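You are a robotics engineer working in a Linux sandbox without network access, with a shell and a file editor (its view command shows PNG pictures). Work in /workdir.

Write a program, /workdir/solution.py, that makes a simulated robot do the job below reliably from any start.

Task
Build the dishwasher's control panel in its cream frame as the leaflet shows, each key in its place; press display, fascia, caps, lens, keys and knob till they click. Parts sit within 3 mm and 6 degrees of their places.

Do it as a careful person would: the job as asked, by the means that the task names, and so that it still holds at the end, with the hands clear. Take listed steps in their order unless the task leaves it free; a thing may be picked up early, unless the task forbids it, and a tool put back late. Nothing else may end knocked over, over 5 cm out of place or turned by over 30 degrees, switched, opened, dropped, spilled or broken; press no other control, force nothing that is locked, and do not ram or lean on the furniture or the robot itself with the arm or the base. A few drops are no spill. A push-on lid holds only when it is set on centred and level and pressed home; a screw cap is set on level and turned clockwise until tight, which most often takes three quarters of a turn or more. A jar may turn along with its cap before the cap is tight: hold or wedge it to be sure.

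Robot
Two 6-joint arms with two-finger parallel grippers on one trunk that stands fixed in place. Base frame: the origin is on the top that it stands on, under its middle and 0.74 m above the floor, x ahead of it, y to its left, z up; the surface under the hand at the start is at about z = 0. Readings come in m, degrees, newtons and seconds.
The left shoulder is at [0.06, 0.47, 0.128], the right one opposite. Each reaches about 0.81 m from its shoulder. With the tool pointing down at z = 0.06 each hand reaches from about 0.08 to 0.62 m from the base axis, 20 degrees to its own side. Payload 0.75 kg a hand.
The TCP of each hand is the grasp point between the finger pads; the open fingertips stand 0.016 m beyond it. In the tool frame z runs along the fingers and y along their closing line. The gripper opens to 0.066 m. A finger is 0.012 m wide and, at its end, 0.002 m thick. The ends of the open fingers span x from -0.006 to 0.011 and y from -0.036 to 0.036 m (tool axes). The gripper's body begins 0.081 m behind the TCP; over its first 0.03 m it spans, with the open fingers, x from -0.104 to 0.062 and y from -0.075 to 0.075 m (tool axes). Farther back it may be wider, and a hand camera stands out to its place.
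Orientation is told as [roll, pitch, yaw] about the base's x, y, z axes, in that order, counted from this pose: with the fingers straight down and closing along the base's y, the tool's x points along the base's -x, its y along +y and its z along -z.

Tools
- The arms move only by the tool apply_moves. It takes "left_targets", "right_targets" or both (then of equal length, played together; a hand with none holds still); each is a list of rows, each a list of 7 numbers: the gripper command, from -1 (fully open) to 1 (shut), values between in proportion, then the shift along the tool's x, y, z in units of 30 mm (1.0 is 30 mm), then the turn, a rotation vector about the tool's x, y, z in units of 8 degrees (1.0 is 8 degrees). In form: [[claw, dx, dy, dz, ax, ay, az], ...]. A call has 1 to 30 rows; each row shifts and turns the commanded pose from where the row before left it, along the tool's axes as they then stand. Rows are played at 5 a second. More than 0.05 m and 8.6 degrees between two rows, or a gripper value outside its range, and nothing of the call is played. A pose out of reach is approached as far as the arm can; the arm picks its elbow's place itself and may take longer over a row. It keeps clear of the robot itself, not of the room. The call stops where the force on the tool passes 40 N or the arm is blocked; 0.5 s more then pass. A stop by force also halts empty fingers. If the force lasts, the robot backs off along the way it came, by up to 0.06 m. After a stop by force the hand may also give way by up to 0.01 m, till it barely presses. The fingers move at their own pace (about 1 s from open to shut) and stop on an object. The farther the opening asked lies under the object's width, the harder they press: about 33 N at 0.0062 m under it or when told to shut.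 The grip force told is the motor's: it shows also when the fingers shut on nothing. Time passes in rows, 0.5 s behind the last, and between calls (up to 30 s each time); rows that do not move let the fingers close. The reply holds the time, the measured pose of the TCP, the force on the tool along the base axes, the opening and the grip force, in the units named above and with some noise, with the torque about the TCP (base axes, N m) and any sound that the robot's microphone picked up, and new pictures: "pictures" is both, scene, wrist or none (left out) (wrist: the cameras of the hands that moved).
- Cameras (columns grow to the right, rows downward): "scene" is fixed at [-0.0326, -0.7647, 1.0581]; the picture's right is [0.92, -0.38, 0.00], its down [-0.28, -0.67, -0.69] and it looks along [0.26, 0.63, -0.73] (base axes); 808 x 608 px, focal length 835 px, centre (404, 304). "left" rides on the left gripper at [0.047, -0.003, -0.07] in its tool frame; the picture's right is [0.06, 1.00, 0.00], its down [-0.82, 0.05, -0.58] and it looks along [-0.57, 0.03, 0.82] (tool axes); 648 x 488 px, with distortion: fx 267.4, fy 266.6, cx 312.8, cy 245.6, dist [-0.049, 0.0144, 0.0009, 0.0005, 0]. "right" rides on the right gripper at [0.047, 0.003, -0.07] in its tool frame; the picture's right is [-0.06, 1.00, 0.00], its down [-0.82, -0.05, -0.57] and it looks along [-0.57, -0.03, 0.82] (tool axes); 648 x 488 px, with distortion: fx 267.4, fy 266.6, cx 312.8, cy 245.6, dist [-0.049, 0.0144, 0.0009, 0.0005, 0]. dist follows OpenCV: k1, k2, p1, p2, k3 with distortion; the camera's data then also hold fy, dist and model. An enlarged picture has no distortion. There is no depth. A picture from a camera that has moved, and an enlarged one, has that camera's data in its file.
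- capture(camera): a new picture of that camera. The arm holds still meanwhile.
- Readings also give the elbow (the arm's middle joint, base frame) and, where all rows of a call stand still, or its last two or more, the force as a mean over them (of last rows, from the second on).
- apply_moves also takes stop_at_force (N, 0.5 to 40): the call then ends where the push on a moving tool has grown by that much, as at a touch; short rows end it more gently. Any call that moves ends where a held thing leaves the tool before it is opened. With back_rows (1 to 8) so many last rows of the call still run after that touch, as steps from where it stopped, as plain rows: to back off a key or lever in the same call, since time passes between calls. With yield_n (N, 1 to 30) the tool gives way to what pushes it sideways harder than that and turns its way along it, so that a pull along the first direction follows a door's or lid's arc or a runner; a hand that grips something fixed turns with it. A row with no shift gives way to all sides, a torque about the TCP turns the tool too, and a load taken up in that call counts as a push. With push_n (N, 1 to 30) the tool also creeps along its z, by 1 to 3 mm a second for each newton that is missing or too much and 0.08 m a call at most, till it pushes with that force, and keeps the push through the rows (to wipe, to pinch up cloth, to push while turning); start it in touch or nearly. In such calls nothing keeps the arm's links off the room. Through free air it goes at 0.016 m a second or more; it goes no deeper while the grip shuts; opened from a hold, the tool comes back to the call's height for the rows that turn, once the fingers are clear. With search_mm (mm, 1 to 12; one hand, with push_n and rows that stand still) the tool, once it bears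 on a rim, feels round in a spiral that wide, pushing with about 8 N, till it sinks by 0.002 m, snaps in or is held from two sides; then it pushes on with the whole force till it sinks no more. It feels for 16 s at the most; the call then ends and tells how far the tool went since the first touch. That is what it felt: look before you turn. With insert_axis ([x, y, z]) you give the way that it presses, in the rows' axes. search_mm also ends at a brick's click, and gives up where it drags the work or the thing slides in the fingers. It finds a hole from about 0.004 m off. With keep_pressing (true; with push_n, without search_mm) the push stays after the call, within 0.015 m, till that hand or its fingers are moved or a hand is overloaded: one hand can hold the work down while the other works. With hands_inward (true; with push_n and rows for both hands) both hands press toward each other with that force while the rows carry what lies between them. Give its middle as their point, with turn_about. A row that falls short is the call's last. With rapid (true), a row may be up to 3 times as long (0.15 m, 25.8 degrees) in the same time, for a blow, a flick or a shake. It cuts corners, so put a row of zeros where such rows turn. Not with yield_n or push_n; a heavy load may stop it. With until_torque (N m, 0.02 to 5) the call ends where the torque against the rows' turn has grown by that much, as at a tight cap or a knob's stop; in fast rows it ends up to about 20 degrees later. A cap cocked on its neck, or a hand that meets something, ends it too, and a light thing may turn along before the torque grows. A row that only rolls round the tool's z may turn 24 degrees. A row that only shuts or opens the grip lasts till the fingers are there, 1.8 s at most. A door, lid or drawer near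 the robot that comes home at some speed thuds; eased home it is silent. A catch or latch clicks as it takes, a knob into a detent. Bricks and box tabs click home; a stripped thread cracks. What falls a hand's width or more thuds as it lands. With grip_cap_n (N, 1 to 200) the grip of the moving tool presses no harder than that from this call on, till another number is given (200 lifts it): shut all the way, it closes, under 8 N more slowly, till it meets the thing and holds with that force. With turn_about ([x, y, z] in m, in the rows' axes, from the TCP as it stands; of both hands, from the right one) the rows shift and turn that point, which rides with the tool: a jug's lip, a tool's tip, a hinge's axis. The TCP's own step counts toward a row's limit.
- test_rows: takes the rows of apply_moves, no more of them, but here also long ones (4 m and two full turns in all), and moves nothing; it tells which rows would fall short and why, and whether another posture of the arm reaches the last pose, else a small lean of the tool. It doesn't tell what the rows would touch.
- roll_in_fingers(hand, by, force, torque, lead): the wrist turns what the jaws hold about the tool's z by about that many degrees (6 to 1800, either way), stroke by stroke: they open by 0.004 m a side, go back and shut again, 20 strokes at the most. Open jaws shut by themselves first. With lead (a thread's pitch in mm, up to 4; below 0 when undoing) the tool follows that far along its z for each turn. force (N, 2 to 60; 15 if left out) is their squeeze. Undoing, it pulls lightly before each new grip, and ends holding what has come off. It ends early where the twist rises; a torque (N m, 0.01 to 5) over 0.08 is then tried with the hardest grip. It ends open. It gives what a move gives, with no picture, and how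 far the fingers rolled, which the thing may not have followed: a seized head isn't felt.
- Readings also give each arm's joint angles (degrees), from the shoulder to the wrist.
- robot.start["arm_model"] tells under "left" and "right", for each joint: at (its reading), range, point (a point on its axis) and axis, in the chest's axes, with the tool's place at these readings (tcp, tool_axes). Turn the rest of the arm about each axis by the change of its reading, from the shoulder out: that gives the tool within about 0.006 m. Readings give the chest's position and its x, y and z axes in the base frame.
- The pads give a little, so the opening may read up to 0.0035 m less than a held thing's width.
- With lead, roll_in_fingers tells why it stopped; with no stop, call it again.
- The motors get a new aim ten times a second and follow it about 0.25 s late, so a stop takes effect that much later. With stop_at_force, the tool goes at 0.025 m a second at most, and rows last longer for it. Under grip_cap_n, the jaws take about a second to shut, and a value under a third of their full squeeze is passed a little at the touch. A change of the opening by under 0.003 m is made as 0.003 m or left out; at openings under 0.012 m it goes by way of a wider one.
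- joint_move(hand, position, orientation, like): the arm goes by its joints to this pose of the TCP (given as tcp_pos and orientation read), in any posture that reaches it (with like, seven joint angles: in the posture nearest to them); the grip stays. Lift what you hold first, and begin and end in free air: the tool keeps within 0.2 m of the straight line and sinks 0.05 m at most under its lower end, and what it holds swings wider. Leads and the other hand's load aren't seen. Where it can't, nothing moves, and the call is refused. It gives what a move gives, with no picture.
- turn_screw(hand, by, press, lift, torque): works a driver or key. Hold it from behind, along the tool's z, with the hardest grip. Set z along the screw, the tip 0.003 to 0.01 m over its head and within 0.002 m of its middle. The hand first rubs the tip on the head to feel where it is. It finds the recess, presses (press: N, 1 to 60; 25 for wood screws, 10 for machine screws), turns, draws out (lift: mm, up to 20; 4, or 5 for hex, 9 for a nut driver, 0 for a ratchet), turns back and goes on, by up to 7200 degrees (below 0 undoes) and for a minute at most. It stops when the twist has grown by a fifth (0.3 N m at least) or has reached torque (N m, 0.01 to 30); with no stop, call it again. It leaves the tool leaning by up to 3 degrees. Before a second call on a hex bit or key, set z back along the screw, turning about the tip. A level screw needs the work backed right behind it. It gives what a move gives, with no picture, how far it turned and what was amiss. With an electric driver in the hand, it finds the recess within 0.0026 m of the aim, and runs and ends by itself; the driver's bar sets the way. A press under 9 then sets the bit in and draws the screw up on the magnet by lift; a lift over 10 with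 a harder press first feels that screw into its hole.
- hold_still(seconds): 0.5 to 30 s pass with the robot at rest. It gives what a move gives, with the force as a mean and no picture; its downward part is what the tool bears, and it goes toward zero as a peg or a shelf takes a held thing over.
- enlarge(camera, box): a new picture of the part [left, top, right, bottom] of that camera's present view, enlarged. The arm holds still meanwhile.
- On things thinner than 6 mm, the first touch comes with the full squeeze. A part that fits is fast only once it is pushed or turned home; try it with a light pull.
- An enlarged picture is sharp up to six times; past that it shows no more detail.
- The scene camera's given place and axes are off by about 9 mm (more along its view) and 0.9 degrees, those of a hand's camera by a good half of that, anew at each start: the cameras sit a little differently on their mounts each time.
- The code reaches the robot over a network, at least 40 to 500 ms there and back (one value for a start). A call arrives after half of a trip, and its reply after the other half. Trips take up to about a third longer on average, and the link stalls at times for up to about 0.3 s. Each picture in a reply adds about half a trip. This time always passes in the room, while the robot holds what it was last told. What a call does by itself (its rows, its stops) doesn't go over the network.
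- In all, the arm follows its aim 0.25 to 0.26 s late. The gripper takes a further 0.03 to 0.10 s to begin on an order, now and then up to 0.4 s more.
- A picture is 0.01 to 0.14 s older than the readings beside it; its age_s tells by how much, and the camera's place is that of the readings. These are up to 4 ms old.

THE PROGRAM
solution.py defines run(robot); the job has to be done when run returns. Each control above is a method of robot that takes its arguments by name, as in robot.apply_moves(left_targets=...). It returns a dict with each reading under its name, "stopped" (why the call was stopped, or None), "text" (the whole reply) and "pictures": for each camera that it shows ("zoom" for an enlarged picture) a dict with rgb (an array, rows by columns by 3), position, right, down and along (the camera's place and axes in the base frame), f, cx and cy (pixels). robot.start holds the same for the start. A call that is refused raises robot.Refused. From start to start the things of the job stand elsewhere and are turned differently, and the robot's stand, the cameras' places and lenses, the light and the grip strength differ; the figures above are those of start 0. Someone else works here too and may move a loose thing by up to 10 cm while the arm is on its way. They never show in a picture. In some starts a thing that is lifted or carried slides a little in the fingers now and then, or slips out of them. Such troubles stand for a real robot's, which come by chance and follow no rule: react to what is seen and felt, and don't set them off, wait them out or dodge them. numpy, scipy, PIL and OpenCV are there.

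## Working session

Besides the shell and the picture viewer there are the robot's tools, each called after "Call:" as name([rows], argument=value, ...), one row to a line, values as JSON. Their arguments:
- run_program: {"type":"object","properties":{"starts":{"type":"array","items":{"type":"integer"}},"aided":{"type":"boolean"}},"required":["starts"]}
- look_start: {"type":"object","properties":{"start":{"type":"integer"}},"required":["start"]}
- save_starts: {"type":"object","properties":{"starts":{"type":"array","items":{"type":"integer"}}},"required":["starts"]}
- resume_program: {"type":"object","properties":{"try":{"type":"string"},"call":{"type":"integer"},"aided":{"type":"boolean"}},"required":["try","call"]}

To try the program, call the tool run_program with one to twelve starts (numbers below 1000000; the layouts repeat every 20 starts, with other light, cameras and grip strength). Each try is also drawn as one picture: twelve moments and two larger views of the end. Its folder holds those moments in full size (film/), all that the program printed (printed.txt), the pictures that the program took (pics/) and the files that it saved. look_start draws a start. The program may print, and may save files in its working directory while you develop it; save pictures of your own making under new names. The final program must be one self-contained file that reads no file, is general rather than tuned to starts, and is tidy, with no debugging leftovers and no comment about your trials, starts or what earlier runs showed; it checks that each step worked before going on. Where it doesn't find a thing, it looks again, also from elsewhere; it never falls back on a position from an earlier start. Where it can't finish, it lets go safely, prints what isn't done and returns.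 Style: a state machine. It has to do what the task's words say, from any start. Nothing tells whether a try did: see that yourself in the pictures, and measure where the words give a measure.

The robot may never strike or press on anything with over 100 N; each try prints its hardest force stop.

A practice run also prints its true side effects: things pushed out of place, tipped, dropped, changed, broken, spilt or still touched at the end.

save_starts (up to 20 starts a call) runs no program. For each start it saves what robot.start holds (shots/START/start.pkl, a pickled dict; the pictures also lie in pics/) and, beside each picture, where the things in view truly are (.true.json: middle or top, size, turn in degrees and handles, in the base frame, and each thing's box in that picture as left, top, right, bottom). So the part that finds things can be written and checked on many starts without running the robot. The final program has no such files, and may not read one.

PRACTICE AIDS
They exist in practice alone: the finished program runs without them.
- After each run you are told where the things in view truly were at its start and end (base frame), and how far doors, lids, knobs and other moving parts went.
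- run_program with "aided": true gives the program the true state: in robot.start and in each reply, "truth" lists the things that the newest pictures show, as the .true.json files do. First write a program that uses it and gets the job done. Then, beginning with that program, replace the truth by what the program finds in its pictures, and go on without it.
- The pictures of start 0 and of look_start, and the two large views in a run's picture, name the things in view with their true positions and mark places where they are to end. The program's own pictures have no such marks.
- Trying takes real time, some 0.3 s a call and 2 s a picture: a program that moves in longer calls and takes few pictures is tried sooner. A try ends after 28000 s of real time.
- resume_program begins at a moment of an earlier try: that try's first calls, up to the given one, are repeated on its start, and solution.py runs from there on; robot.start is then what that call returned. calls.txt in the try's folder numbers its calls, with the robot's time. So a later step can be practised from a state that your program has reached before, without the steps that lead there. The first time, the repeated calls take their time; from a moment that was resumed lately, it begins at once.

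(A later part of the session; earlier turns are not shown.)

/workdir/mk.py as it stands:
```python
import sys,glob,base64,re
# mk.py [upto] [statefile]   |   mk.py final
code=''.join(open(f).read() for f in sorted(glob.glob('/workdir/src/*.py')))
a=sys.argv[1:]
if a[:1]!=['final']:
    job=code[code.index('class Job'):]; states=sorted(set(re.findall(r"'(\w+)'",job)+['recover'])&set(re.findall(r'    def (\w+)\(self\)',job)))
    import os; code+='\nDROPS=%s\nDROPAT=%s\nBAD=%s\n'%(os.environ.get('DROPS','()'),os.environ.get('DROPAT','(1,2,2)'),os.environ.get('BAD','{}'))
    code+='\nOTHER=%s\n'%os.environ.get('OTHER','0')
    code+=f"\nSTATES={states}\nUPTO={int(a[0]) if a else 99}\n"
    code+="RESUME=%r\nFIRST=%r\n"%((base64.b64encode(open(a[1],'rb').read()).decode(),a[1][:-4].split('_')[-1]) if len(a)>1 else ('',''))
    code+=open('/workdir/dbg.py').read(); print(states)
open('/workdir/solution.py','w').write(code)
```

Call:
run_program(starts=[318,319,327,311,321,324], aided=true)

```text
start 318: the program ran to its end; ended at 852 s after 435 calls; force stops 2, the hardest at 45 N; side effects: none; picture: runs/035_start318/film.png
truly, at the start (base frame, m): circuit board middle [0.408, 0.255, 0.05], turned -90.0 degrees; light guide middle [0.323, 0.38, 0.028], turned -90.0 degrees; dial ring middle [0.485, -0.165, 0.025], turned -90.0 degrees; display module middle [0.323, 0.27, 0.028], turned -90.0 degrees; panel fascia middle [0.408, -0.185, 0.032], turned -90.0 degrees; end cap middle [0.408, 0.43, 0.031], turned -90.0 degrees; end cap middle [0.408, -0.36, 0.031], turned -90.0 degrees; display lens middle [0.481, 0.335, 0.027], turned -90.0 degrees; power key middle [0.323, -0.32, 0.029], turned -90.0 degrees; option key middle [0.323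, -0.17, 0.029], turned -90.0 degrees; option key middle [0.323, -0.27, 0.029], turned -90.0 degrees; option key middle [0.323, -0.37, 0.029], turned -90.0 degrees; start key middle [0.323, -0.22, 0.029], turned -90.0 degrees; programme knob middle [0.485, -0.255, 0.031], turned -90.0 degrees; panel frame middle [0.278, 0.035, 0.033], turned -90.0 degrees; panel kit board middle [0.363, 0.035, 0.016], turned -90.0 degrees
truly, at the end (base frame, m): circuit board middle [0.278, 0.034, 0.05], turned -90.0 degrees; dial ring middle [0.485, -0.165, 0.025], turned -90.0 degrees; display module middle [0.28, 0.016, 0.037], turned -90.0 degrees; panel fascia middle [0.278, 0.035, 0.049], turned -90.0 degrees; end cap middle [0.278, 0.185, 0.046], turned -90.0 degrees; end cap middle [0.278, -0.116, 0.046], turned -89.0 degrees; display lens middle [0.28, 0.017, 0.052], turned -90.0 degrees; power key middle [0.323, -0.32, 0.029], turned -90.0 degrees; option key middle [0.323, -0.17, 0.029], turned -90.0 degrees; option key middle [0.323, -0.27, 0.029], turned -90.0 degrees; option key middle [0.323, -0.37, 0.029], turned -90.0 degrees; start key middle [0.323, -0.22, 0.029], turned -90.0 degrees; programme knob middle [0.485, -0.255, 0.031], turned -90.0 degrees
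circuit board: dropped on purpose
circuit board: it does not seem to sit in its place
STANCE right -> left
fascia: dropped on purpose
fascia: it does not seem to sit in its place
left end cap: dropped on purpose
right end cap: dropped on purpose
right end cap: it did not click
right end cap: it may have slid in the fingers
lens: dropped on purpose
lens: it did not click
Not done: On/Off key, Half key, Dry key, Delay key, Start key, dial ri

start 319: the program ran to its end; ended at 1557 s after 763 calls; force stops 5, the hardest at 42 N; side effects: none; picture: runs/035_start319/film.png
truly, at the start (base frame, m): circuit board middle [0.408, 0.255, 0.05], turned -90.0 degrees; light guide middle [0.323, 0.38, 0.028], turned -90.0 degrees; dial ring middle [0.485, -0.165, 0.025], turned -90.0 degrees; display module middle [0.323, 0.27, 0.028], turned -90.0 degrees; panel fascia middle [0.408, -0.185, 0.032], turned -90.0 degrees; end cap middle [0.408, 0.43, 0.031], turned -90.0 degrees; end cap middle [0.408, -0.36, 0.031], turned -90.0 degrees; power key middle [0.323, -0.32, 0.029], turned -90.0 degrees; option key middle [0.323, -0.17, 0.029], turned -90.0 degrees; option key middle [0.323, -0.27, 0.029], turned -90.0 degrees; option key middle [0.323, -0.37, 0.029], turned -90.0 degrees; start key middle [0.323, -0.22, 0.029], turned -90.0 degrees; programme knob middle [0.485, -0.255, 0.031], turned -90.0 degrees; panel frame middle [0.278, 0.035, 0.033], turned -90.0 degrees; panel kit board middle [0.363, 0.035, 0.016], turned -90.0 degrees; panel leaflet middle [0.638, 0.035, 0.133], turned -90.0 degrees
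truly, at the end (base frame, m): circuit board middle [0.277, 0.032, 0.05], turned -90.0 degrees; dial ring middle [0.485, -0.166, 0.025], turned -90.0 degrees; display module middle [0.279, 0.014, 0.037], turned -90.0 degrees; panel fascia middle [0.277, 0.033, 0.049], turned -90.0 degrees; end cap middle [0.277, 0.183, 0.046], turned -90.0 degrees; end cap middle [0.278, -0.117, 0.046], turned -90.0 degrees; display lens middle [0.28, 0.015, 0.052], turned -90.0 degrees; power key middle [0.323, -0.321, 0.029], turned -90.0 degrees; option key middle [0.323, -0.171, 0.029], turned -90.0 degrees; option key middle [0.323, -0.271, 0.029], turned -90.0 degrees; option key middle [0.323, -0.371, 0.029], turned -90.0 degrees; start key middle [0.323, -0.221, 0.029], turned -90.0 degrees; programme knob middle [0.485, -0.256, 0.031], turned -90.0 degrees
circuit board: dropped on purpose
circuit board: it does not seem to sit in its place
STANCE right -> left
fascia: dropped on purpose
fascia: it does not seem to sit in its place
fascia: the fingers do not feel it in its place
left end cap: dropped on purpose
left end cap: it does not seem to sit in its place
left end cap: the fingers do not feel it in its place
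left end cap: the part is not where it was seen
left end cap: it did not go in
left end cap: it did not go in
left end cap: the part is not where it was seen
left end cap: the part is not where it was seen
right end cap: dropped on purpose
right end cap: it did not click
right end cap: it may have slid in the fingers
lens: dropped on purpose
lens: it does not seem to sit in its place
lens: it did not click
lens: it did not click
lens: it did not click
lens: the fingers did not get hold of it
lens: it did not click
lens: something is in the way of the fingers
lens: the fingers cannot get at the part
Not done: lens, On/Off key, Half key, Dry key, Delay key, Start key, d

start 327: the program ran to its end; ended at 905 s after 384 calls; force stops 1, the hardest at 40 N; side effects: none; picture: runs/035_start327/film.png
truly, at the start (base frame, m): circuit board middle [0.408, 0.305, 0.05], turned -90.0 degrees; light guide middle [0.323, 0.43, 0.028], turned -90.0 degrees; dial ring middle [0.485, -0.115, 0.025], turned -90.0 degrees; display module middle [0.323, 0.32, 0.028], turned -90.0 degrees; panel fascia middle [0.408, -0.135, 0.032], turned -90.0 degrees; end cap middle [0.408, 0.48, 0.031], turned -90.0 degrees; end cap middle [0.408, -0.31, 0.031], turned -90.0 degrees; display lens middle [0.481, 0.385, 0.027], turned -90.0 degrees; power key middle [0.323, -0.27, 0.029], turned -90.0 degrees; option key middle [0.323, -0.12, 0.029], turned -90.0 degrees; option key middle [0.323, -0.22, 0.029], turned -90.0 degrees; option key middle [0.323, -0.32, 0.029], turned -90.0 degrees; start key middle [0.323, -0.17, 0.029], turned -90.0 degrees; programme knob middle [0.485, -0.205, 0.031], turned -90.0 degrees; panel frame middle [0.278, 0.085, 0.033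], turned -90.0 degrees; panel kit board middle [0.363, 0.085, 0.016], turned -90.0 degrees
truly, at the end (base frame, m): circuit board middle [0.277, 0.086, 0.05], turned -90.0 degrees; dial ring middle [0.485, -0.115, 0.025], turned -90.0 degrees; display module middle [0.279, 0.068, 0.037], turned -90.0 degrees; panel fascia middle [0.277, 0.086, 0.049], turned -90.0 degrees; end cap middle [0.277, 0.236, 0.046], turned -90.0 degrees; end cap middle [0.277, -0.065, 0.046], turned -91.0 degrees; display lens middle [0.319, 0.068, 0.037], turned -88.0 degrees; power key middle [0.323, -0.27, 0.029], turned -90.0 degrees; option key middle [0.323, -0.12, 0.029], turned -90.0 degrees; option key middle [0.323, -0.22, 0.029], turned -90.0 degrees; option key middle [0.323, -0.32, 0.029], turned -90.0 degrees; start key middle [0.323, -0.17, 0.029], turned -90.0 degrees; programme knob middle [0.485, -0.205, 0.031], turned -90.0 degrees; panel frame middle [0.277, 0.086, 0.033], turned -90.0 degrees; panel kit board middle [0.363, 0.085, 0.016], turned -90.0 degrees
circuit board: dropped on purpose
circuit board: it does not seem to sit in its place
STANCE right -> left
fascia: dropped on purpose
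left end cap: dropped on purpose
left end cap: it did not click
right end cap: dropped on purpose
lens: dropped on purpose
lens: it does not seem to sit in its place
lens: the fingers cannot get at the part
lens: the fingers do not feel it in its place
lens: the part is not in sight
lens: the part is not in sight
lens: the part is not in sight
lens: the part is not in sight
lens: the part is not in sight
Not done: lens, On/Off key, Half key, Dry key, Delay key, Start key, d

start 311: the program ran to its end; ended at 877 s after 356 calls; force stops 0; side effects: none; picture: runs/035_start311/film.png
truly, at the start (base frame, m): circuit board middle [0.408, 0.205, 0.05], turned -90.0 degrees; light guide middle [0.323, 0.33, 0.028], turned -90.0 degrees; dial ring middle [0.485, -0.215, 0.025], turned -90.0 degrees; display module middle [0.323, 0.22, 0.028], turned -90.0 degrees; panel fascia middle [0.408, -0.235, 0.032], turned -90.0 degrees; end cap middle [0.408, 0.38, 0.031], turned -90.0 degrees; end cap middle [0.408, -0.41, 0.031], turned -90.0 degrees; display lens middle [0.481, 0.285, 0.027], turned -90.0 degrees; power key middle [0.323, -0.37, 0.029], turned -90.0 degrees; option key middle [0.323, -0.22, 0.029], turned -90.0 degrees; option key middle [0.323, -0.32, 0.029], turned -90.0 degrees; option key middle [0.323, -0.42, 0.029], turned -90.0 degrees; start key middle [0.323, -0.27, 0.029], turned -90.0 degrees; programme knob middle [0.485, -0.305, 0.031], turned -90.0 degrees; panel frame middle [0.278, -0.015, 0.033], turned -90.0 degrees; panel kit board middle [0.363, -0.015, 0.016], turned -90.0 degrees
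truly, at the end (base frame, m): circuit board middle [0.278, -0.016, 0.05], turned -90.0 degrees; dial ring middle [0.485, -0.215, 0.025], turned -90.0 degrees; display module middle [0.28, -0.034, 0.037], turned -90.0 degrees; panel fascia middle [0.278, -0.016, 0.049], turned -90.0 degrees; end cap middle [0.278, 0.135, 0.054], turned -91.0 degrees; end cap middle [0.408, -0.41, 0.031], turned -90.0 degrees; display lens middle [0.481, 0.285, 0.027], turned -90.0 degrees; power key middle [0.323, -0.37, 0.029], turned -90.0 degrees; option key middle [0.323, -0.22, 0.029], turned -90.0 degrees; option key middle [0.323, -0.32, 0.029], turned -90.0 degrees; option key middle [0.323, -0.42, 0.029], turned -90.0 degrees; start key middle [0.323, -0.27, 0.029], turned -90.0 degrees; programme knob middle [0.485, -0.305, 0.031], turned -90.0 degrees
circuit board: dropped on purpose
circuit board: it does not seem to sit in its place
STANCE right -> left
display: it may have slid in the fingers
fascia: dropped on purpose
left end cap: dropped on purpose
left end cap: it does not seem to sit in its place
left end cap: the fingers do not feel it in its place
left end cap: it did not go in
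left end cap: the part is not where it was seen
left end cap: the part is not where it was seen
left end cap: the part is not where it was seen
left end cap: it does not seem to sit in its place
left end cap: the part is not where it was seen
Not done: left end cap, right end cap, lens, On/Off key, Half key, Dry

start 321: the program ran to its end; ended at 716 s after 343 calls; force stops 1, the hardest at 44 N; side effects: none; picture: runs/035_start321/film.png
truly, at the start (base frame, m): circuit board middle [0.408, 0.255, 0.05], turned -90.0 degrees; light guide middle [0.323, 0.38, 0.028], turned -90.0 degrees; dial ring middle [0.485, -0.165, 0.025], turned -90.0 degrees; display module middle [0.323, 0.27, 0.028], turned -90.0 degrees; panel fascia middle [0.408, -0.185, 0.032], turned -90.0 degrees; end cap middle [0.408, 0.43, 0.031], turned -90.0 degrees; end cap middle [0.408, -0.36, 0.031], turned -90.0 degrees; display lens middle [0.481, 0.335, 0.027], turned -90.0 degrees; power key middle [0.323, -0.32, 0.029], turned -90.0 degrees; option key middle [0.323, -0.17, 0.029], turned -90.0 degrees; option key middle [0.323, -0.27, 0.029], turned -90.0 degrees; option key middle [0.323, -0.37, 0.029], turned -90.0 degrees; start key middle [0.323, -0.22, 0.029], turned -90.0 degrees; programme knob middle [0.485, -0.255, 0.031], turned -90.0 degrees; panel frame middle [0.278, 0.035, 0.033], turned -90.0 degrees; panel kit board middle [0.363, 0.035, 0.016], turned -90.0 degrees
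truly, at the end (base frame, m): circuit board middle [0.279, 0.035, 0.05], turned -90.0 degrees; dial ring middle [0.485, -0.165, 0.025], turned -90.0 degrees; display module middle [0.281, 0.017, 0.037], turned -89.0 degrees; panel fascia middle [0.278, 0.034, 0.049], turned -90.0 degrees; end cap middle [0.277, 0.184, 0.053], turned -90.0 degrees; end cap middle [0.408, -0.36, 0.031], turned -90.0 degrees; display lens middle [0.481, 0.335, 0.027], turned -90.0 degrees; power key middle [0.323, -0.32, 0.029], turned -90.0 degrees; option key middle [0.323, -0.17, 0.029], turned -90.0 degrees; option key middle [0.323, -0.27, 0.029], turned -90.0 degrees; option key middle [0.323, -0.37, 0.029], turned -90.0 degrees; start key middle [0.323, -0.22, 0.029], turned -90.0 degrees; programme knob middle [0.485, -0.255, 0.031], turned -90.0 degrees
circuit board: dropped on purpose
circuit board: it does not seem to sit in its place
fascia: dropped on purpose
left end cap: dropped on purpose
left end cap: it does not seem to sit in its place
left end cap: the fingers do not feel it in its place
left end cap: the part is not where it was seen
left end cap: the part is not where it was seen
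left end cap: the part is not where it was seen
left end cap: the fingers do not feel it in its place
left end cap: it does not seem to sit in its place
left end cap: stopped in row 5 (left hand): the force on the tool pass
Not done: left end cap, right end cap, lens, On/Off key, Half key, Dry

start 324: the program ran to its end; ended at 910 s after 421 calls; force stops 3, the hardest at 42 N; side effects: none; picture: runs/035_start324/film.png
truly, at the start (base frame, m): circuit board middle [0.408, 0.255, 0.05], turned -90.0 degrees; light guide middle [0.323, 0.38, 0.028], turned -90.0 degrees; dial ring middle [0.485, -0.165, 0.025], turned -90.0 degrees; display module middle [0.323, 0.27, 0.028], turned -90.0 degrees; panel fascia middle [0.408, -0.185, 0.032], turned -90.0 degrees; end cap middle [0.408, 0.43, 0.031], turned -90.0 degrees; end cap middle [0.408, -0.36, 0.031], turned -90.0 degrees; display lens middle [0.481, 0.335, 0.027], turned -90.0 degrees; power key middle [0.323, -0.32, 0.029], turned -90.0 degrees; option key middle [0.323, -0.17, 0.029], turned -90.0 degrees; option key middle [0.323, -0.27, 0.029], turned -90.0 degrees; option key middle [0.323, -0.37, 0.029], turned -90.0 degrees; start key middle [0.323, -0.22, 0.029], turned -90.0 degrees; programme knob middle [0.485, -0.255, 0.031], turned -90.0 degrees; panel frame middle [0.278, 0.035, 0.033], turned -90.0 degrees; panel kit board middle [0.363, 0.035, 0.016], turned -90.0 degrees
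truly, at the end (base frame, m): circuit board middle [0.278, 0.035, 0.05], turned -90.0 degrees; dial ring middle [0.485, -0.165, 0.025], turned -90.0 degrees; display module middle [0.28, 0.017, 0.037], turned -90.0 degrees; panel fascia middle [0.279, 0.034, 0.049], turned -90.0 degrees; end cap middle [0.279, 0.184, 0.053], turned 90.0 degrees; end cap middle [0.373, -0.009, 0.031], turned -90.0 degrees; display lens middle [0.481, 0.335, 0.027], turned -90.0 degrees; power key middle [0.323, -0.32, 0.029], turned -90.0 degrees; option key middle [0.323, -0.17, 0.029], turned -90.0 degrees; option key middle [0.323, -0.27, 0.029], turned -90.0 degrees; option key middle [0.323, -0.37, 0.029], turned -90.0 degrees; start key middle [0.323, -0.22, 0.029], turned -90.0 degrees; programme knob middle [0.485, -0.255, 0.031], turned -90.0 degrees
circuit board: dropped on purpose
circuit board: it does not seem to sit in its place
light guide: it may have slid in the fingers
fascia: dropped on purpose
left end cap: dropped on purpose
left end cap: it does not seem to sit in its place
left end cap: the fingers do not feel it in its place
left end cap: the fingers did not get hold of it
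left end cap: the fingers do not feel it in its place
left end cap: the fingers do not feel it in its place
left end cap: stopped in row 3 (left hand): the force on the tool pass
left end cap: stopped in row 3 (left hand): the force on the tool pass
left end cap: stopped in row 3 (left hand): the force on the tool pass
Not done: left end cap, right end cap, lens, On/Off key, Half key, Dry
```

```bash
cd /workdir && grep -c "development wrapper" solution.py; cp -r src bak/src_035; for s in 311 321 324; do echo == $s; awk '/DROP at/{n++} n>=3' runs/035_start$s/log.txt | grep -e LOST -e HUNT | cut -c1-100 | sed -n '1,4p;$p'; done; echo == 327; awk '/FIND lens/{f=1} f' runs/035_start327/log.txt | grep -e LOST -e HUNT | cut -c1-100 | sed -n '2,5p'; echo == 319; awk '/FIND lens/{f=1} f' runs/035_start319/log.txt | grep -e LOST -e HUNT -e FELT -e PRINT -e SAYS -e TRUE | cut -c1-110 | sed -n '2,40p'
```

```text
1
== 311
[240 553s]    LOST [-223.   -2.    9.] yaw 20 tilt 55
[244 560s]    HUNT None 21s
[258 608s]    HUNT None 22s
[289 708s]    LOST [-71.  93.  10.] yaw -3 tilt 90
[352 839s]    HUNT (array([-149.74,    0.12,   27.96]), 'yaw 1 tilt 13') 23s
== 321
[215 420s]    LOST [-227.    2.   10.] yaw 1 tilt 90
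[219 425s]    HUNT None 21s
[230 465s]    LOST [-226.    2.   10.] yaw 1 tilt 90
[234 470s]    HUNT None 21s
[338 680s]    HUNT None 22s
== 324
[231 472s]    LOST [-202.   36.    9.] yaw 131 tilt 180
[235 477s]    HUNT None 22s
[249 522s]    HUNT None 20s
[261 572s]    LOST [-205.   34.    9.] yaw 131 tilt 180
[360 811s]    LOST [45. 94.  9.] yaw 0 tilt 0
== 327
[312 639s]    LOST [17. 41. 15.] yaw 2 tilt 90
[316 645s]    HUNT (array([16.32,  2.01, 19.19]), 'yaw -1 tilt 24') 21s
[322 678s]    HUNT None 22s
[332 722s]    LOST [18. 42. 15.] yaw 2 tilt 90
== 319
[504 1077s]    TRUE -2.0 64.0 foot 24.0 top 34.0 yaw -0.0 tilt 1
[505 1077s]    TRUE -2.0 64.0 foot 24.0 top 34.0 yaw -0.0 tilt 1
[507 1081s] PRINT lens: dropped on purpose
[511 1086s]    TRUE 1.0 64.0 foot -25.0 top -16.0 yaw 6.0 tilt 180
[512 1086s]    TRUE 1.0 64.0 foot -25.0 top -16.0 yaw 6.0 tilt 180
[512 1086s] PRINT lens: it does not seem to sit in its place
[514 1089s]    LOST [19. 66.  5.] yaw 6 tilt 180
[518 1094s]    HUNT (array([18.62, 66.48,  3.03]), 'yaw 6 tilt 1') 5s
[528 1119s]    TRUE 8.0 60.0 foot 24.0 top 34.0 yaw -0.0 tilt 179
[529 1119s]    TRUE 8.0 60.0 foot 24.0 top 34.0 yaw -0.0 tilt 179
[531 1122s]    TRUE -2.0 0.0 foot 20.0 top 30.0 yaw -0.0 tilt 180
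[532 1122s]    TRUE -2.0 0.0 foot 20.0 top 30.0 yaw -0.0 tilt 180
[534 1125s]    TRUE -1.0 0.0 foot 15.0 top 24.0 yaw -0.0 tilt 180
[535 1125s]    TRUE -1.0 0.0 foot 15.0 top 24.0 yaw -0.0 tilt 180
[548 1144s]    TRUE 0.0 -1.0 foot 0.0 top 16.0 yaw -0.0 tilt 174
[549 1144s]    TRUE 0.0 -1.0 foot 0.0 top 16.0 yaw -0.0 tilt 174
[554 1152s]    FELT 3.9
[560 1167s]    SAYS stopped in row 5 (right hand): the force on the tool passed its limit at 42 N ; 
[561 1169s] PRINT lens: it did not click
[564 1172s]    LOST [17.  3. 33.] yaw 0 tilt 174
[568 1177s]    HUNT (array([16.81,  2.4 , 31.82]), 'yaw -0 tilt 6') 5s
[579 1201s]    TRUE 22.0 63.0 foot 25.0 top 35.0 yaw -0.0 tilt 178
[580 1201s]    TRUE 22.0 63.0 foot 25.0 top 35.0 yaw -0.0 tilt 178
[582 1204s]    TRUE -1.0 -4.0 foot 22.0 top 31.0 yaw 1.0 tilt 180
[583 1204s]    TRUE -1.0 -4.0 foot 22.0 top 31.0 yaw 1.0 tilt 180
[585 1207s]    TRUE -2.0 2.0 foot 17.0 top 26.0 yaw -0.0 tilt 179
[586 1207s]    TRUE -2.0 2.0 foot 17.0 top 26.0 yaw -0.0 tilt 179
[598 1233s]    TRUE -1.0 0.0 foot 0.0 top 9.0 yaw -0.0 tilt 180
[599 1233s]    TRUE -1.0 0.0 foot 0.0 top 9.0 yaw -0.0 tilt 180
[603 1240s]    FELT 0.4
[608 1249s]    SAYS stopped in row 5 (right hand): the force on the tool passed its limit at 42 N ; 
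[609 1251s] PRINT lens: it did not click
[612 1254s]    LOST [18.  3. 30.] yaw 0 tilt 180
[616 1259s]    HUNT (array([17.22,  2.7 , 27.13]), 'yaw 0 tilt 0') 6s
[629 1289s]    TRUE 0.0 59.0 foot 7.0 top 16.0 yaw 1.0 tilt 179
[630 1289s]    TRUE 0.0 59.0 foot 7.0 top 17.0 yaw 1.0 tilt 179
[632 1292s]    TRUE 0.0 0.0 foot 21.0 top 31.0 yaw -0.0 tilt 179
[633 1292s]    TRUE 0.0 0.0 foot 21.0 top 31.0 yaw -0.0 tilt 179
[635 1294s]    TRUE -1.0 2.0 foot 15.0 top 24.0 yaw -0.0 tilt 180
```

```bash
cd /workdir && python3 mk.py final && python3 mock.py 012 0 2>&1 | tail -6; cp solution.py bak/final_036.py; md5sum solution.py; wc -l solution.py; awk 'length>120' solution.py | wc -l; grep -n -i -e truth -e 'open(' -e pickle -e DROPS -e 'debug' -e 'trial' solution.py; python3 -m pyflakes solution.py 2>&1 | head; diff bak/final_031.py solution.py | grep '^[<>]' | cut -c1-125
```

```text
The panel is built.
layout 0 clock 787 calls 508
The panel is built.
layout 1 clock 736 calls 486
The panel is built.
layout 2 clock 679 calls 461
82e3f7a598fabd07ee46f3e95a50eb3a  solution.py
1784 solution.py
0
python3.13: No module named pyflakes
< from dataclasses import dataclass
> from dataclasses import dataclass, replace
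> def unmistakable(fit):
>     """Whether the edges fit so well that the colours, which the panel may spoil, count for little."""
>     return fit.share > 0.9 and fit.count > 200
> 
> 
<             return (fit.share > 0.75 and fit.count > 40 and inside > kind.cover and outside <= kind.halo
>             coloured = inside > kind.cover / 2 if unmistakable(fit) else inside > kind.cover and outside <= kind.halo
>             return (fit.share > 0.75 and fit.count > 40 and coloured
<         self.pressed = False        # whether it has been pressed there
>         self.presses = 0            # how often it has been pressed or felt there
<         if self.left and (pose is None or (self.sits(pose, 4) and not self.pressed)):
>         may_repeat = self.presses < 2 or not kind.press     # a gentle feel at will, a hard press only once
>         if self.left and (may_repeat if pose is None else self.sits(pose, 4) and not self.presses):
<         if pose is None:
>         if pose is None and not self.left:
>         if pose is None:    # it may be stuck in its hole, where it hardly shows
>             pose, self.left = self.seat, False
<         if fit.share < 0.68 or inside < kind.cover or (around > 0.4 and not self.astray):
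>         cover = kind.cover / 2 if self.astray and unmistakable(fit) else kind.cover
>         if fit.share < 0.68 or inside < cover or (around > 0.4 and not self.astray):
>     def seat_view(self):
>         return self.seat @ shifted(z=self.kind.face[2] + 30) @ self.grip.turn
> 
<         self.left, self.pressed = True, False
>         self.left, self.presses = True, 0
<         arm.move(self.seat @ shifted(z=kind.face[2] + 30) @ self.grip.turn)
>         arm.move(self.seat_view())
>     def get_in_reach(self, place):
>         """Changes the stance, or the hand, if the one that brought the part does not reach a place on it."""
>         if self.arm.reaches(place @ self.grip.turn, 25):
>             return
>         arm, turn = next(self.stances(place, self.seat), (self.arm, self.grip.turn))
>         self.grip = replace(self.grip, turn=turn)
>         self.bench.see_frame(self.use(arm).look_from(self.seat_view()), [(self.kind.shape, self.seat)])
> 
>         place = self.seat @ shifted(along, across, self.kind.face[2])
>         self.get_in_reach(place)
<         by_middle = self.seat @ shifted(along, across, self.kind.face[2]) @ turn
>         by_middle = place @ turn
<         self.pressed = True
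<         arm = self.arm
>         self.presses += 1
<                     arm.rub(shifted(z=height) @ spot, radius, 6)
<                 arm.move(shifted(z=18) @ spot, pace=12)
>                     self.arm.rub(shifted(z=height) @ spot, radius, 6)
>                 self.arm.move(shifted(z=18) @ spot, pace=12)
>         self.presses += 1
>         spot, height = self.touch(*self.kind.spots[0])
<         spot, height = self.touch(*kind.spots[0])
```

Call:
run_program(starts=[328,329,330,331,332,333,334,335,336,337,338,339])

```text
start 328: the program ran to its end; ended at 1198 s after 631 calls; force stops 0; side effects: none; picture: runs/036_start328/film.png
truly, at the start (base frame, m): circuit board middle [0.408, 0.305, 0.05], turned -90.0 degrees; light guide middle [0.323, 0.43, 0.028], turned -90.0 degrees; dial ring middle [0.485, -0.115, 0.025], turned -90.0 degrees; display module middle [0.323, 0.32, 0.028], turned -90.0 degrees; panel fascia middle [0.408, -0.135, 0.032], turned -90.0 degrees; end cap middle [0.408, 0.48, 0.031], turned -90.0 degrees; end cap middle [0.408, -0.31, 0.031], turned -90.0 degrees; display lens middle [0.481, 0.385, 0.027], turned -90.0 degrees; power key middle [0.323, -0.27, 0.029], turned -90.0 degrees; option key middle [0.323, -0.12, 0.029], turned -90.0 degrees; option key middle [0.323, -0.22, 0.029], turned -90.0 degrees; option key middle [0.323, -0.32, 0.029], turned -90.0 degrees; start key middle [0.323, -0.17, 0.029], turned -90.0 degrees; programme knob middle [0.485, -0.205, 0.031], turned -90.0 degrees; panel frame middle [0.278, 0.085, 0.033], turned -90.0 degrees; panel kit board middle [0.363, 0.085, 0.016], turned -90.0 degrees
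truly, at the end (base frame, m): circuit board middle [0.277, 0.085, 0.05], turned -90.0 degrees; dial ring middle [0.277, -0.025, 0.057], turned -89.0 degrees; panel fascia middle [0.277, 0.085, 0.049], turned -90.0 degrees; end cap middle [0.277, 0.236, 0.046], turned -90.0 degrees; end cap middle [0.277, -0.065, 0.046], turned -90.0 degrees; display lens middle [0.279, 0.067, 0.052], turned -90.0 degrees; power key middle [0.269, 0.204, 0.054], turned -88.0 degrees; option key middle [0.268, 0.173, 0.054], turned -90.0 degrees; option key middle [0.268, 0.147, 0.054], turned -90.0 degrees; option key middle [0.268, 0.121, 0.054], turned -90.0 degrees; start key middle [0.268, 0.015, 0.054], turned -90.0 degrees; programme knob middle [0.277, -0.025, 0.07], turned -88.0 degrees; panel frame middle [0.277, 0.085, 0.033], turned -90.0 degrees; panel kit board middle [0.363, 0.085, 0.016], turned -90.0 degrees
Half key: the part is not where it was seen
The panel is built.

start 329: the program ran to its end; ended at 941 s after 577 calls; force stops 0; side effects: none; picture: runs/036_start329/film.png
truly, at the start (base frame, m): circuit board middle [0.408, 0.255, 0.05], turned -90.0 degrees; light guide middle [0.323, 0.38, 0.028], turned -90.0 degrees; dial ring middle [0.485, -0.165, 0.025], turned -90.0 degrees; display module middle [0.323, 0.27, 0.028], turned -90.0 degrees; panel fascia middle [0.408, -0.185, 0.032], turned -90.0 degrees; end cap middle [0.408, 0.43, 0.031], turned -90.0 degrees; end cap middle [0.408, -0.36, 0.031], turned -90.0 degrees; display lens middle [0.481, 0.335, 0.027], turned -90.0 degrees; power key middle [0.323, -0.32, 0.029], turned -90.0 degrees; option key middle [0.323, -0.17, 0.029], turned -90.0 degrees;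 option key middle [0.323, -0.27, 0.029], turned -90.0 degrees; option key middle [0.323, -0.37, 0.029], turned -90.0 degrees; start key middle [0.323, -0.22, 0.029], turned -90.0 degrees; programme knob middle [0.485, -0.255, 0.031], turned -90.0 degrees; panel frame middle [0.278, 0.035, 0.033], turned -90.0 degrees; panel kit board middle [0.363, 0.035, 0.016], turned -90.0 degrees
truly, at the end (base frame, m): circuit board middle [0.278, 0.034, 0.05], turned -90.0 degrees; dial ring middle [0.277, -0.076, 0.057], turned -90.0 degrees; panel fascia middle [0.278, 0.035, 0.049], turned -90.0 degrees; end cap middle [0.277, 0.185, 0.046], turned -90.0 degrees; end cap middle [0.278, -0.116, 0.046], turned -91.0 degrees; display lens middle [0.28, 0.017, 0.052], turned -90.0 degrees; power key middle [0.269, 0.154, 0.054], turned -90.0 degrees; option key middle [0.269, 0.123, 0.054], turned -90.0 degrees; option key middle [0.269, 0.097, 0.054], turned -90.0 degrees; option key middle [0.269, 0.071, 0.054], turned -90.0 degrees; start key middle [0.269, -0.035, 0.054], turned -90.0 degrees; programme knob middle [0.279, -0.076, 0.07], turned -90.0 degrees
Dry key: the part is not where it was seen
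Delay key: the part is not where it was seen
The panel is built.

start 330: the program ran to its end; ended at 901 s after 548 calls; force stops 0; side effects: none; picture: runs/036_start330/film.png
truly, at the start (base frame, m): circuit board middle [0.408, 0.205, 0.05], turned -90.0 degrees; light guide middle [0.323, 0.33, 0.028], turned -90.0 degrees; dial ring middle [0.485, -0.215, 0.025], turned -90.0 degrees; display module middle [0.323, 0.22, 0.028], turned -90.0 degrees; panel fascia middle [0.408, -0.235, 0.032], turned -90.0 degrees; end cap middle [0.408, 0.38, 0.031], turned -90.0 degrees; end cap middle [0.408, -0.41, 0.031], turned -90.0 degrees; display lens middle [0.481, 0.285, 0.027], turned -90.0 degrees; power key middle [0.323, -0.37, 0.029], turned -90.0 degrees; option key middle [0.323, -0.22, 0.029], turned -90.0 degrees; option key middle [0.323, -0.32, 0.029], turned -90.0 degrees; option key middle [0.323, -0.42, 0.029], turned -90.0 degrees; start key middle [0.323, -0.27, 0.029], turned -90.0 degrees; programme knob middle [0.485, -0.305, 0.031], turned -90.0 degrees; panel frame middle [0.278, -0.015, 0.033], turned -90.0 degrees; panel kit board middle [0.363, -0.015, 0.016], turned -90.0 degrees
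truly, at the end (base frame, m): circuit board middle [0.278, -0.014, 0.05], turned -90.0 degrees; dial ring middle [0.278, -0.126, 0.057], turned -90.0 degrees; panel fascia middle [0.279, -0.015, 0.049], turned -90.0 degrees; end cap middle [0.278, 0.135, 0.046], turned -90.0 degrees; end cap middle [0.279, -0.165, 0.046], turned -90.0 degrees; display lens middle [0.28, -0.033, 0.052], turned -90.0 degrees; power key middle [0.27, 0.104, 0.054], turned -90.0 degrees; option key middle [0.27, 0.073, 0.054], turned -90.0 degrees; option key middle [0.27, 0.047, 0.054], turned -90.0 degrees; option key middle [0.27, 0.021, 0.054], turned -90.0 degrees; start key middle [0.269, -0.085, 0.054], turned -90.0 degrees; programme knob middle [0.278, -0.124, 0.07], turned -90.0 degrees
The panel is built.

start 331: the program ran to its end; ended at 893 s after 560 calls; force stops 0; side effects: none; picture: runs/036_start331/film.png
truly, at the start (base frame, m): circuit board middle [0.408, 0.205, 0.05], turned -90.0 degrees; light guide middle [0.323, 0.33, 0.028], turned -90.0 degrees; dial ring middle [0.485, -0.215, 0.025], turned -90.0 degrees; display module middle [0.323, 0.22, 0.028], turned -90.0 degrees; panel fascia middle [0.408, -0.235, 0.032], turned -90.0 degrees; end cap middle [0.408, 0.38, 0.031], turned -90.0 degrees; end cap middle [0.408, -0.41, 0.031], turned -90.0 degrees; display lens middle [0.481, 0.285, 0.027], turned -90.0 degrees; power key middle [0.323, -0.37, 0.029], turned -90.0 degrees; option key middle [0.323, -0.22, 0.029], turned -90.0 degrees; option key middle [0.323, -0.32, 0.029], turned -90.0 degrees; option key middle [0.323, -0.42, 0.029], turned -90.0 degrees; start key middle [0.323, -0.27, 0.029], turned -90.0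 degrees; programme knob middle [0.485, -0.305, 0.031], turned -90.0 degrees; panel frame middle [0.278, -0.015, 0.033], turned -90.0 degrees; panel kit board middle [0.363, -0.015, 0.016], turned -90.0 degrees
truly, at the end (base frame, m): circuit board middle [0.277, -0.016, 0.05], turned -90.0 degrees; dial ring middle [0.277, -0.126, 0.057], turned -90.0 degrees; panel fascia middle [0.277, -0.016, 0.049], turned -90.0 degrees; end cap middle [0.277, 0.135, 0.046], turned -90.0 degrees; end cap middle [0.277, -0.166, 0.046], turned -90.0 degrees; display lens middle [0.279, -0.034, 0.052], turned -90.0 degrees; power key middle [0.268, 0.103, 0.054], turned -90.0 degrees; option key middle [0.268, 0.072, 0.054], turned -90.0 degrees; option key middle [0.268, 0.046, 0.054], turned -90.0 degrees; option key middle [0.268, 0.02, 0.054], turned -90.0 degrees; start key middle [0.268, -0.086, 0.054], turned -90.0 degrees; programme knob middle [0.277, -0.126, 0.07], turned -90.0 degrees
The panel is built.

start 332: the program ran to its end; ended at 1177 s after 593 calls; force stops 0; side effects: none; picture: runs/036_start332/film.png
truly, at the start (base frame, m): circuit board middle [0.408, 0.255, 0.05], turned -90.0 degrees; light guide middle [0.323, 0.38, 0.028], turned -90.0 degrees; dial ring middle [0.485, -0.165, 0.025], turned -90.0 degrees; display module middle [0.323, 0.27, 0.028], turned -90.0 degrees; panel fascia middle [0.408, -0.185, 0.032], turned -90.0 degrees; end cap middle [0.408, 0.43, 0.031], turned -90.0 degrees; end cap middle [0.408, -0.36, 0.031], turned -90.0 degrees; display lens middle [0.481, 0.335, 0.027], turned -90.0 degrees; power key middle [0.323, -0.32, 0.029], turned -90.0 degrees; option key middle [0.323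, -0.17, 0.029], turned -90.0 degrees; option key middle [0.323, -0.27, 0.029], turned -90.0 degrees; option key middle [0.323, -0.37, 0.029], turned -90.0 degrees; start key middle [0.323, -0.22, 0.029], turned -90.0 degrees; programme knob middle [0.485, -0.255, 0.031], turned -90.0 degrees; panel frame middle [0.278, 0.035, 0.033], turned -90.0 degrees; panel kit board middle [0.363, 0.035, 0.016], turned -90.0 degrees
truly, at the end (base frame, m): circuit board middle [0.277, 0.034, 0.05], turned -90.0 degrees; dial ring middle [0.277, -0.076, 0.057], turned -93.0 degrees; panel fascia middle [0.277, 0.034, 0.049], turned -90.0 degrees; end cap middle [0.277, 0.185, 0.046], turned -90.0 degrees; end cap middle [0.277, -0.116, 0.046], turned -90.0 degrees; display lens middle [0.279, 0.016, 0.052], turned -90.0 degrees; power key middle [0.268, 0.153, 0.054], turned -90.0 degrees; option key middle [0.268, 0.122, 0.054], turned -90.0 degrees; option key middle [0.268, 0.096, 0.054], turned -90.0 degrees; option key middle [0.268, 0.07, 0.054], turned -90.0 degrees; start key middle [0.268, -0.036, 0.054], turned -90.0 degrees; programme knob middle [0.277, -0.076, 0.07], turned -90.0 degrees; panel frame middle [0.277, 0.034, 0.033], turned -90.0 degrees
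dial ring: the part is not where it was seen
The panel is built.

start 333: the program ran to its end; ended at 1066 s after 590 calls; force stops 0; side effects: none; picture: runs/036_start333/film.png
truly, at the start (base frame, m): circuit board middle [0.408, 0.255, 0.05], turned -90.0 degrees; light guide middle [0.323, 0.38, 0.028], turned -90.0 degrees; dial ring middle [0.485, -0.165, 0.025], turned -90.0 degrees; display module middle [0.323, 0.27, 0.028], turned -90.0 degrees; panel fascia middle [0.408, -0.185, 0.032], turned -90.0 degrees; end cap middle [0.408, 0.43, 0.031], turned -90.0 degrees; end cap middle [0.408, -0.36, 0.031], turned -90.0 degrees; display lens middle [0.481, 0.335, 0.027], turned -90.0 degrees; power key middle [0.323, -0.32, 0.029], turned -90.0 degrees; option key middle [0.323, -0.17, 0.029], turned -90.0 degrees; option key middle [0.323, -0.27, 0.029], turned -90.0 degrees; option key middle [0.323, -0.37, 0.029], turned -90.0 degrees; start key middle [0.323, -0.22, 0.029], turned -90.0 degrees; programme knob middle [0.485, -0.255, 0.031], turned -90.0 degrees; panel frame middle [0.278, 0.035, 0.033], turned -90.0 degrees; panel kit board middle [0.363, 0.035, 0.016], turned -90.0 degrees
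truly, at the end (base frame, m): circuit board middle [0.279, 0.035, 0.05], turned -90.0 degrees; dial ring middle [0.278, -0.075, 0.057], turned -89.0 degrees; panel fascia middle [0.278, 0.035, 0.049], turned -90.0 degrees; end cap middle [0.279, 0.185, 0.046], turned -90.0 degrees; end cap middle [0.278, -0.115, 0.046], turned -91.0 degrees; display lens middle [0.28, 0.017, 0.052], turned -90.0 degrees; power key middle [0.27, 0.154, 0.054], turned -90.0 degrees; option key middle [0.27, 0.123, 0.054], turned -90.0 degrees; option key middle [0.269, 0.097, 0.054], turned -90.0 degrees; option key middle [0.269, 0.071, 0.054], turned -90.0 degrees; start key middle [0.269, -0.035, 0.054], turned -91.0 degrees; programme knob middle [0.278, -0.075, 0.07], turned -88.0 degrees
The panel is built.

start 334: the program ran to its end; ended at 1145 s after 639 calls; force stops 0; side effects: none; picture: runs/036_start334/film.png
truly, at the start (base frame, m): circuit board middle [0.408, 0.255, 0.05], turned -90.0 degrees; light guide middle [0.323, 0.38, 0.028], turned -90.0 degrees; dial ring middle [0.485, -0.165, 0.025], turned -90.0 degrees; display module middle [0.323, 0.27, 0.028], turned -90.0 degrees; panel fascia middle [0.408, -0.185, 0.032], turned -90.0 degrees; end cap middle [0.408, 0.43, 0.031], turned -90.0 degrees; end cap middle [0.408, -0.36, 0.031], turned -90.0 degrees; display lens middle [0.481, 0.335, 0.027], turned -90.0 degrees; power key middle [0.323, -0.32, 0.029], turned -90.0 degrees; option key middle [0.323, -0.17, 0.029], turned -90.0 degrees; option key middle [0.323, -0.27, 0.029], turned -90.0 degrees; option key middle [0.323, -0.37, 0.029], turned -90.0 degrees; start key middle [0.323, -0.22, 0.029], turned -90.0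 degrees; programme knob middle [0.485, -0.255, 0.031], turned -90.0 degrees; panel frame middle [0.278, 0.035, 0.033], turned -90.0 degrees; panel kit board middle [0.363, 0.035, 0.016], turned -90.0 degrees
truly, at the end (base frame, m): circuit board middle [0.278, 0.035, 0.05], turned -90.0 degrees; dial ring middle [0.277, -0.076, 0.057], turned -89.0 degrees; panel fascia middle [0.277, 0.035, 0.049], turned -90.0 degrees; end cap middle [0.277, 0.185, 0.046], turned -90.0 degrees; end cap middle [0.277, -0.116, 0.046], turned -90.0 degrees; display lens middle [0.279, 0.017, 0.052], turned -90.0 degrees; power key middle [0.269, 0.154, 0.054], turned -91.0 degrees; option key middle [0.269, 0.123, 0.054], turned -90.0 degrees; option key middle [0.268, 0.097, 0.054], turned -90.0 degrees; option key middle [0.268, 0.071, 0.054], turned -91.0 degrees; start key middle [0.268, -0.035, 0.054], turned -90.0 degrees; programme knob middle [0.277, -0.075, 0.07], turned -90.0 degrees
The panel is built.

start 335: the program ran to its end; ended at 917 s after 558 calls; force stops 0; side effects: none; picture: runs/036_start335/film.png
truly, at the start (base frame, m): circuit board middle [0.408, 0.205, 0.05], turned -90.0 degrees; light guide middle [0.323, 0.33, 0.028], turned -90.0 degrees; dial ring middle [0.485, -0.215, 0.025], turned -90.0 degrees; display module middle [0.323, 0.22, 0.028], turned -90.0 degrees; panel fascia middle [0.408, -0.235, 0.032], turned -90.0 degrees; end cap middle [0.408, 0.38, 0.031], turned -90.0 degrees; end cap middle [0.408, -0.41, 0.031], turned -90.0 degrees; display lens middle [0.481, 0.285, 0.027], turned -90.0 degrees; power key middle [0.323, -0.37, 0.029], turned -90.0 degrees; option key middle [0.323, -0.22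, 0.029], turned -90.0 degrees; option key middle [0.323, -0.32, 0.029], turned -90.0 degrees; option key middle [0.323, -0.42, 0.029], turned -90.0 degrees; start key middle [0.323, -0.27, 0.029], turned -90.0 degrees; programme knob middle [0.485, -0.305, 0.031], turned -90.0 degrees; panel frame middle [0.278, -0.015, 0.033], turned -90.0 degrees; panel kit board middle [0.363, -0.015, 0.016], turned -90.0 degrees
truly, at the end (base frame, m): circuit board middle [0.278, -0.015, 0.05], turned -90.0 degrees; dial ring middle [0.278, -0.126, 0.057], turned -89.0 degrees; panel fascia middle [0.278, -0.015, 0.049], turned -90.0 degrees; end cap middle [0.278, -0.165, 0.046], turned -90.0 degrees; display lens middle [0.28, -0.033, 0.052], turned -90.0 degrees; power key middle [0.268, 0.104, 0.054], turned -90.0 degrees; option key middle [0.268, 0.073, 0.054], turned -90.0 degrees; option key middle [0.269, 0.047, 0.054], turned -90.0 degrees; option key middle [0.269, 0.021, 0.054], turned -90.0 degrees; start key middle [0.269, -0.085, 0.054], turned -90.0 degrees; programme knob middle [0.278, -0.125, 0.07], turned -90.0 degrees
The panel is built.

start 336: the program ran to its end; ended at 993 s after 624 calls; force stops 0; side effects: none; picture: runs/036_start336/film.png
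truly, at the start (base frame, m): circuit board middle [0.408, 0.255, 0.05], turned -90.0 degrees; light guide middle [0.323, 0.38, 0.028], turned -90.0 degrees; dial ring middle [0.485, -0.165, 0.025], turned -90.0 degrees; display module middle [0.323, 0.27, 0.028], turned -90.0 degrees; panel fascia middle [0.408, -0.185, 0.032], turned -90.0 degrees; end cap middle [0.408, 0.43, 0.031], turned -90.0 degrees; end cap middle [0.408, -0.36, 0.031], turned -90.0 degrees; display lens middle [0.481, 0.335, 0.027], turned -90.0 degrees; power key middle [0.323, -0.32, 0.029], turned -90.0 degrees; option key middle [0.323, -0.17, 0.029], turned -90.0 degrees; option key middle [0.323, -0.27, 0.029], turned -90.0 degrees; option key middle [0.323, -0.37, 0.029], turned -90.0 degrees; start key middle [0.323, -0.22, 0.029], turned -90.0 degrees; programme knob middle [0.485, -0.255, 0.031], turned -90.0 degrees; panel frame middle [0.278, 0.035, 0.033], turned -90.0 degrees; panel kit board middle [0.363, 0.035, 0.016], turned -90.0 degrees
truly, at the end (base frame, m): circuit board middle [0.278, 0.034, 0.05], turned -90.0 degrees; dial ring middle [0.278, -0.076, 0.057], turned -90.0 degrees; panel fascia middle [0.278, 0.034, 0.049], turned -90.0 degrees; end cap middle [0.278, 0.185, 0.046], turned -89.0 degrees; end cap middle [0.278, -0.116, 0.046], turned -90.0 degrees; display lens middle [0.28, 0.016, 0.052], turned -90.0 degrees; power key middle [0.269, 0.153, 0.054], turned -90.0 degrees; option key middle [0.269, 0.122, 0.054], turned -89.0 degrees; option key middle [0.269, 0.096, 0.054], turned -90.0 degrees; option key middle [0.269, 0.07, 0.054], turned -90.0 degrees; start key middle [0.269, -0.036, 0.054], turned -90.0 degrees; programme knob middle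 [0.278, -0.076, 0.07], turned -90.0 degrees
light guide: the part is not where it was seen
The panel is built.

start 337: the program ran to its end; ended at 1087 s after 604 calls; force stops 0; side effects: none; picture: runs/036_start337/film.png
truly, at the start (base frame, m): circuit board middle [0.408, 0.255, 0.05], turned -90.0 degrees; light guide middle [0.323, 0.38, 0.028], turned -90.0 degrees; dial ring middle [0.485, -0.165, 0.025], turned -90.0 degrees; display module middle [0.323, 0.27, 0.028], turned -90.0 degrees; panel fascia middle [0.408, -0.185, 0.032], turned -90.0 degrees; end cap middle [0.408, 0.43, 0.031], turned -90.0 degrees; end cap middle [0.408, -0.36, 0.031], turned -90.0 degrees; display lens middle [0.481, 0.335, 0.027], turned -90.0 degrees; power key middle [0.323, -0.32, 0.029], turned -90.0 degrees; option key middle [0.323, -0.17, 0.029], turned -90.0 degrees; option key middle [0.323, -0.27, 0.029], turned -90.0 degrees; option key middle [0.323, -0.37, 0.029], turned -90.0 degrees; start key middle [0.323, -0.22, 0.029], turned -90.0 degrees; programme knob middle [0.485, -0.255, 0.031], turned -90.0 degrees; panel frame middle [0.278, 0.035, 0.033], turned -90.0 degrees; panel kit board middle [0.363, 0.035, 0.016], turned -90.0 degrees
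truly, at the end (base frame, m): circuit board middle [0.278, 0.034, 0.05], turned -90.0 degrees; dial ring middle [0.278, -0.076, 0.057], turned -89.0 degrees; panel fascia middle [0.278, 0.034, 0.049], turned -90.0 degrees; end cap middle [0.278, 0.185, 0.046], turned -90.0 degrees; end cap middle [0.278, -0.116, 0.046], turned -90.0 degrees; display lens middle [0.28, 0.016, 0.052], turned -90.0 degrees; power key middle [0.269, 0.153, 0.054], turned -90.0 degrees; option key middle [0.269, 0.122, 0.054], turned -90.0 degrees; option key middle [0.269, 0.096, 0.054], turned -91.0 degrees; option key middle [0.269, 0.07, 0.054], turned -90.0 degrees; start key middle [0.269, -0.036, 0.054], turned -91.0 degrees; programme knob middle [0.279, -0.076, 0.07], turned -90.0 degrees
light guide: the part is not where it was seen
light guide: it may have slid in the fingers
The panel is built.

start 338: the program ran to its end; ended at 1183 s after 628 calls; force stops 0; side effects: none; picture: runs/036_start338/film.png
truly, at the start (base frame, m): circuit board middle [0.408, 0.255, 0.05], turned -90.0 degrees; light guide middle [0.323, 0.38, 0.028], turned -90.0 degrees; dial ring middle [0.485, -0.165, 0.025], turned -90.0 degrees; display module middle [0.323, 0.27, 0.028], turned -90.0 degrees; panel fascia middle [0.408, -0.185, 0.032], turned -90.0 degrees; end cap middle [0.408, 0.43, 0.031], turned -90.0 degrees; end cap middle [0.408, -0.36, 0.031], turned -90.0 degrees; display lens middle [0.481, 0.335, 0.027], turned -90.0 degrees; power key middle [0.323, -0.32, 0.029], turned -90.0 degrees; option key middle [0.323, -0.17, 0.029], turned -90.0 degrees; option key middle [0.323, -0.27, 0.029], turned -90.0 degrees; option key middle [0.323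, -0.37, 0.029], turned -90.0 degrees; start key middle [0.323, -0.22, 0.029], turned -90.0 degrees; programme knob middle [0.485, -0.255, 0.031], turned -90.0 degrees; panel frame middle [0.278, 0.035, 0.033], turned -90.0 degrees; panel kit board middle [0.363, 0.035, 0.016], turned -90.0 degrees
truly, at the end (base frame, m): circuit board middle [0.279, 0.034, 0.05], turned -90.0 degrees; dial ring middle [0.279, -0.076, 0.057], turned -90.0 degrees; panel fascia middle [0.278, 0.035, 0.049], turned -90.0 degrees; end cap middle [0.278, 0.185, 0.046], turned -90.0 degrees; end cap middle [0.279, -0.116, 0.046], turned -90.0 degrees; display lens middle [0.28, 0.017, 0.052], turned -90.0 degrees; power key middle [0.269, 0.154, 0.054], turned -90.0 degrees; option key middle [0.269, 0.123, 0.054], turned -90.0 degrees; option key middle [0.269, 0.097, 0.054], turned -90.0 degrees; option key middle [0.269, 0.071, 0.054], turned -90.0 degrees; start key middle [0.269, -0.035, 0.054], turned -90.0 degrees; programme knob middle [0.279, -0.076, 0.07], turned -90.0 degrees
On/Off key: the part is not where it was seen
On/Off key: the part is not where it was seen
The panel is built.

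start 339: the program ran to its end; ended at 967 s after 596 calls; force stops 0; side effects: none; picture: runs/036_start339/film.png
truly, at the start (base frame, m): circuit board middle [0.408, 0.255, 0.05], turned -90.0 degrees; light guide middle [0.323, 0.38, 0.028], turned -90.0 degrees; dial ring middle [0.485, -0.165, 0.025], turned -90.0 degrees; display module middle [0.323, 0.27, 0.028], turned -90.0 degrees; panel fascia middle [0.408, -0.185, 0.032], turned -90.0 degrees; end cap middle [0.408, 0.43, 0.031], turned -90.0 degrees; end cap middle [0.408, -0.36, 0.031], turned -90.0 degrees; display lens middle [0.481, 0.335, 0.027], turned -90.0 degrees; power key middle [0.323, -0.32, 0.029], turned -90.0 degrees; option key middle [0.323, -0.17, 0.029], turned -90.0 degrees; option key middle [0.323, -0.27, 0.029], turned -90.0 degrees; option key middle [0.323, -0.37, 0.029], turned -90.0 degrees; start key middle [0.323, -0.22, 0.029], turned -90.0 degrees; programme knob middle [0.485, -0.255, 0.031], turned -90.0 degrees; panel frame middle [0.278, 0.035, 0.033], turned -90.0 degrees; panel kit board middle [0.363, 0.035, 0.016], turned -90.0 degrees
truly, at the end (base frame, m): circuit board middle [0.278, 0.036, 0.05], turned -90.0 degrees; dial ring middle [0.278, -0.075, 0.057], turned -91.0 degrees; panel fascia middle [0.278, 0.036, 0.049], turned -90.0 degrees; end cap middle [0.278, 0.186, 0.046], turned -90.0 degrees; end cap middle [0.278, -0.115, 0.046], turned -90.0 degrees; display lens middle [0.28, 0.018, 0.052], turned -90.0 degrees; power key middle [0.269, 0.155, 0.054], turned -90.0 degrees; option key middle [0.269, 0.124, 0.054], turned -90.0 degrees; option key middle [0.269, 0.098, 0.054], turned -90.0 degrees; option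 key middle [0.269, 0.072, 0.054], turned -90.0 degrees; start key middle [0.269, -0.034, 0.054], turned -90.0 degrees; programme knob middle [0.278, -0.074, 0.07], turned -90.0 degrees
light guide: the part is not where it was seen
The panel is built.
```

```bash
cd /workdir && python3 - <<'E'
import glob,cv2,numpy as np
ims=[]
for s in range(328,340):
    f=sorted(glob.glob(f'runs/036_start{s}/pics/*_right.png'))[-1]
    im=cv2.resize(cv2.imread(f)[40:440,130:510],(285,300)); cv2.putText(im,str(s),(4,18),0,0.6,(0,255,255),2); ims.append(im)
cv2.imwrite('/tmp/end036.png',np.vstack([np.hstack(ims[i:i+4]) for i in (0,4,8)]))
E
ls runs/036_start335/film | tr '\n' ' '
```

```text
00_0s.png 01_38s.png 02_70s.png 03_118s.png 04_157s.png 05_224s.png 06_286s.png 07_395s.png 08_493s.png 09_681s.png 10_796s.png 11_917s.png 
```

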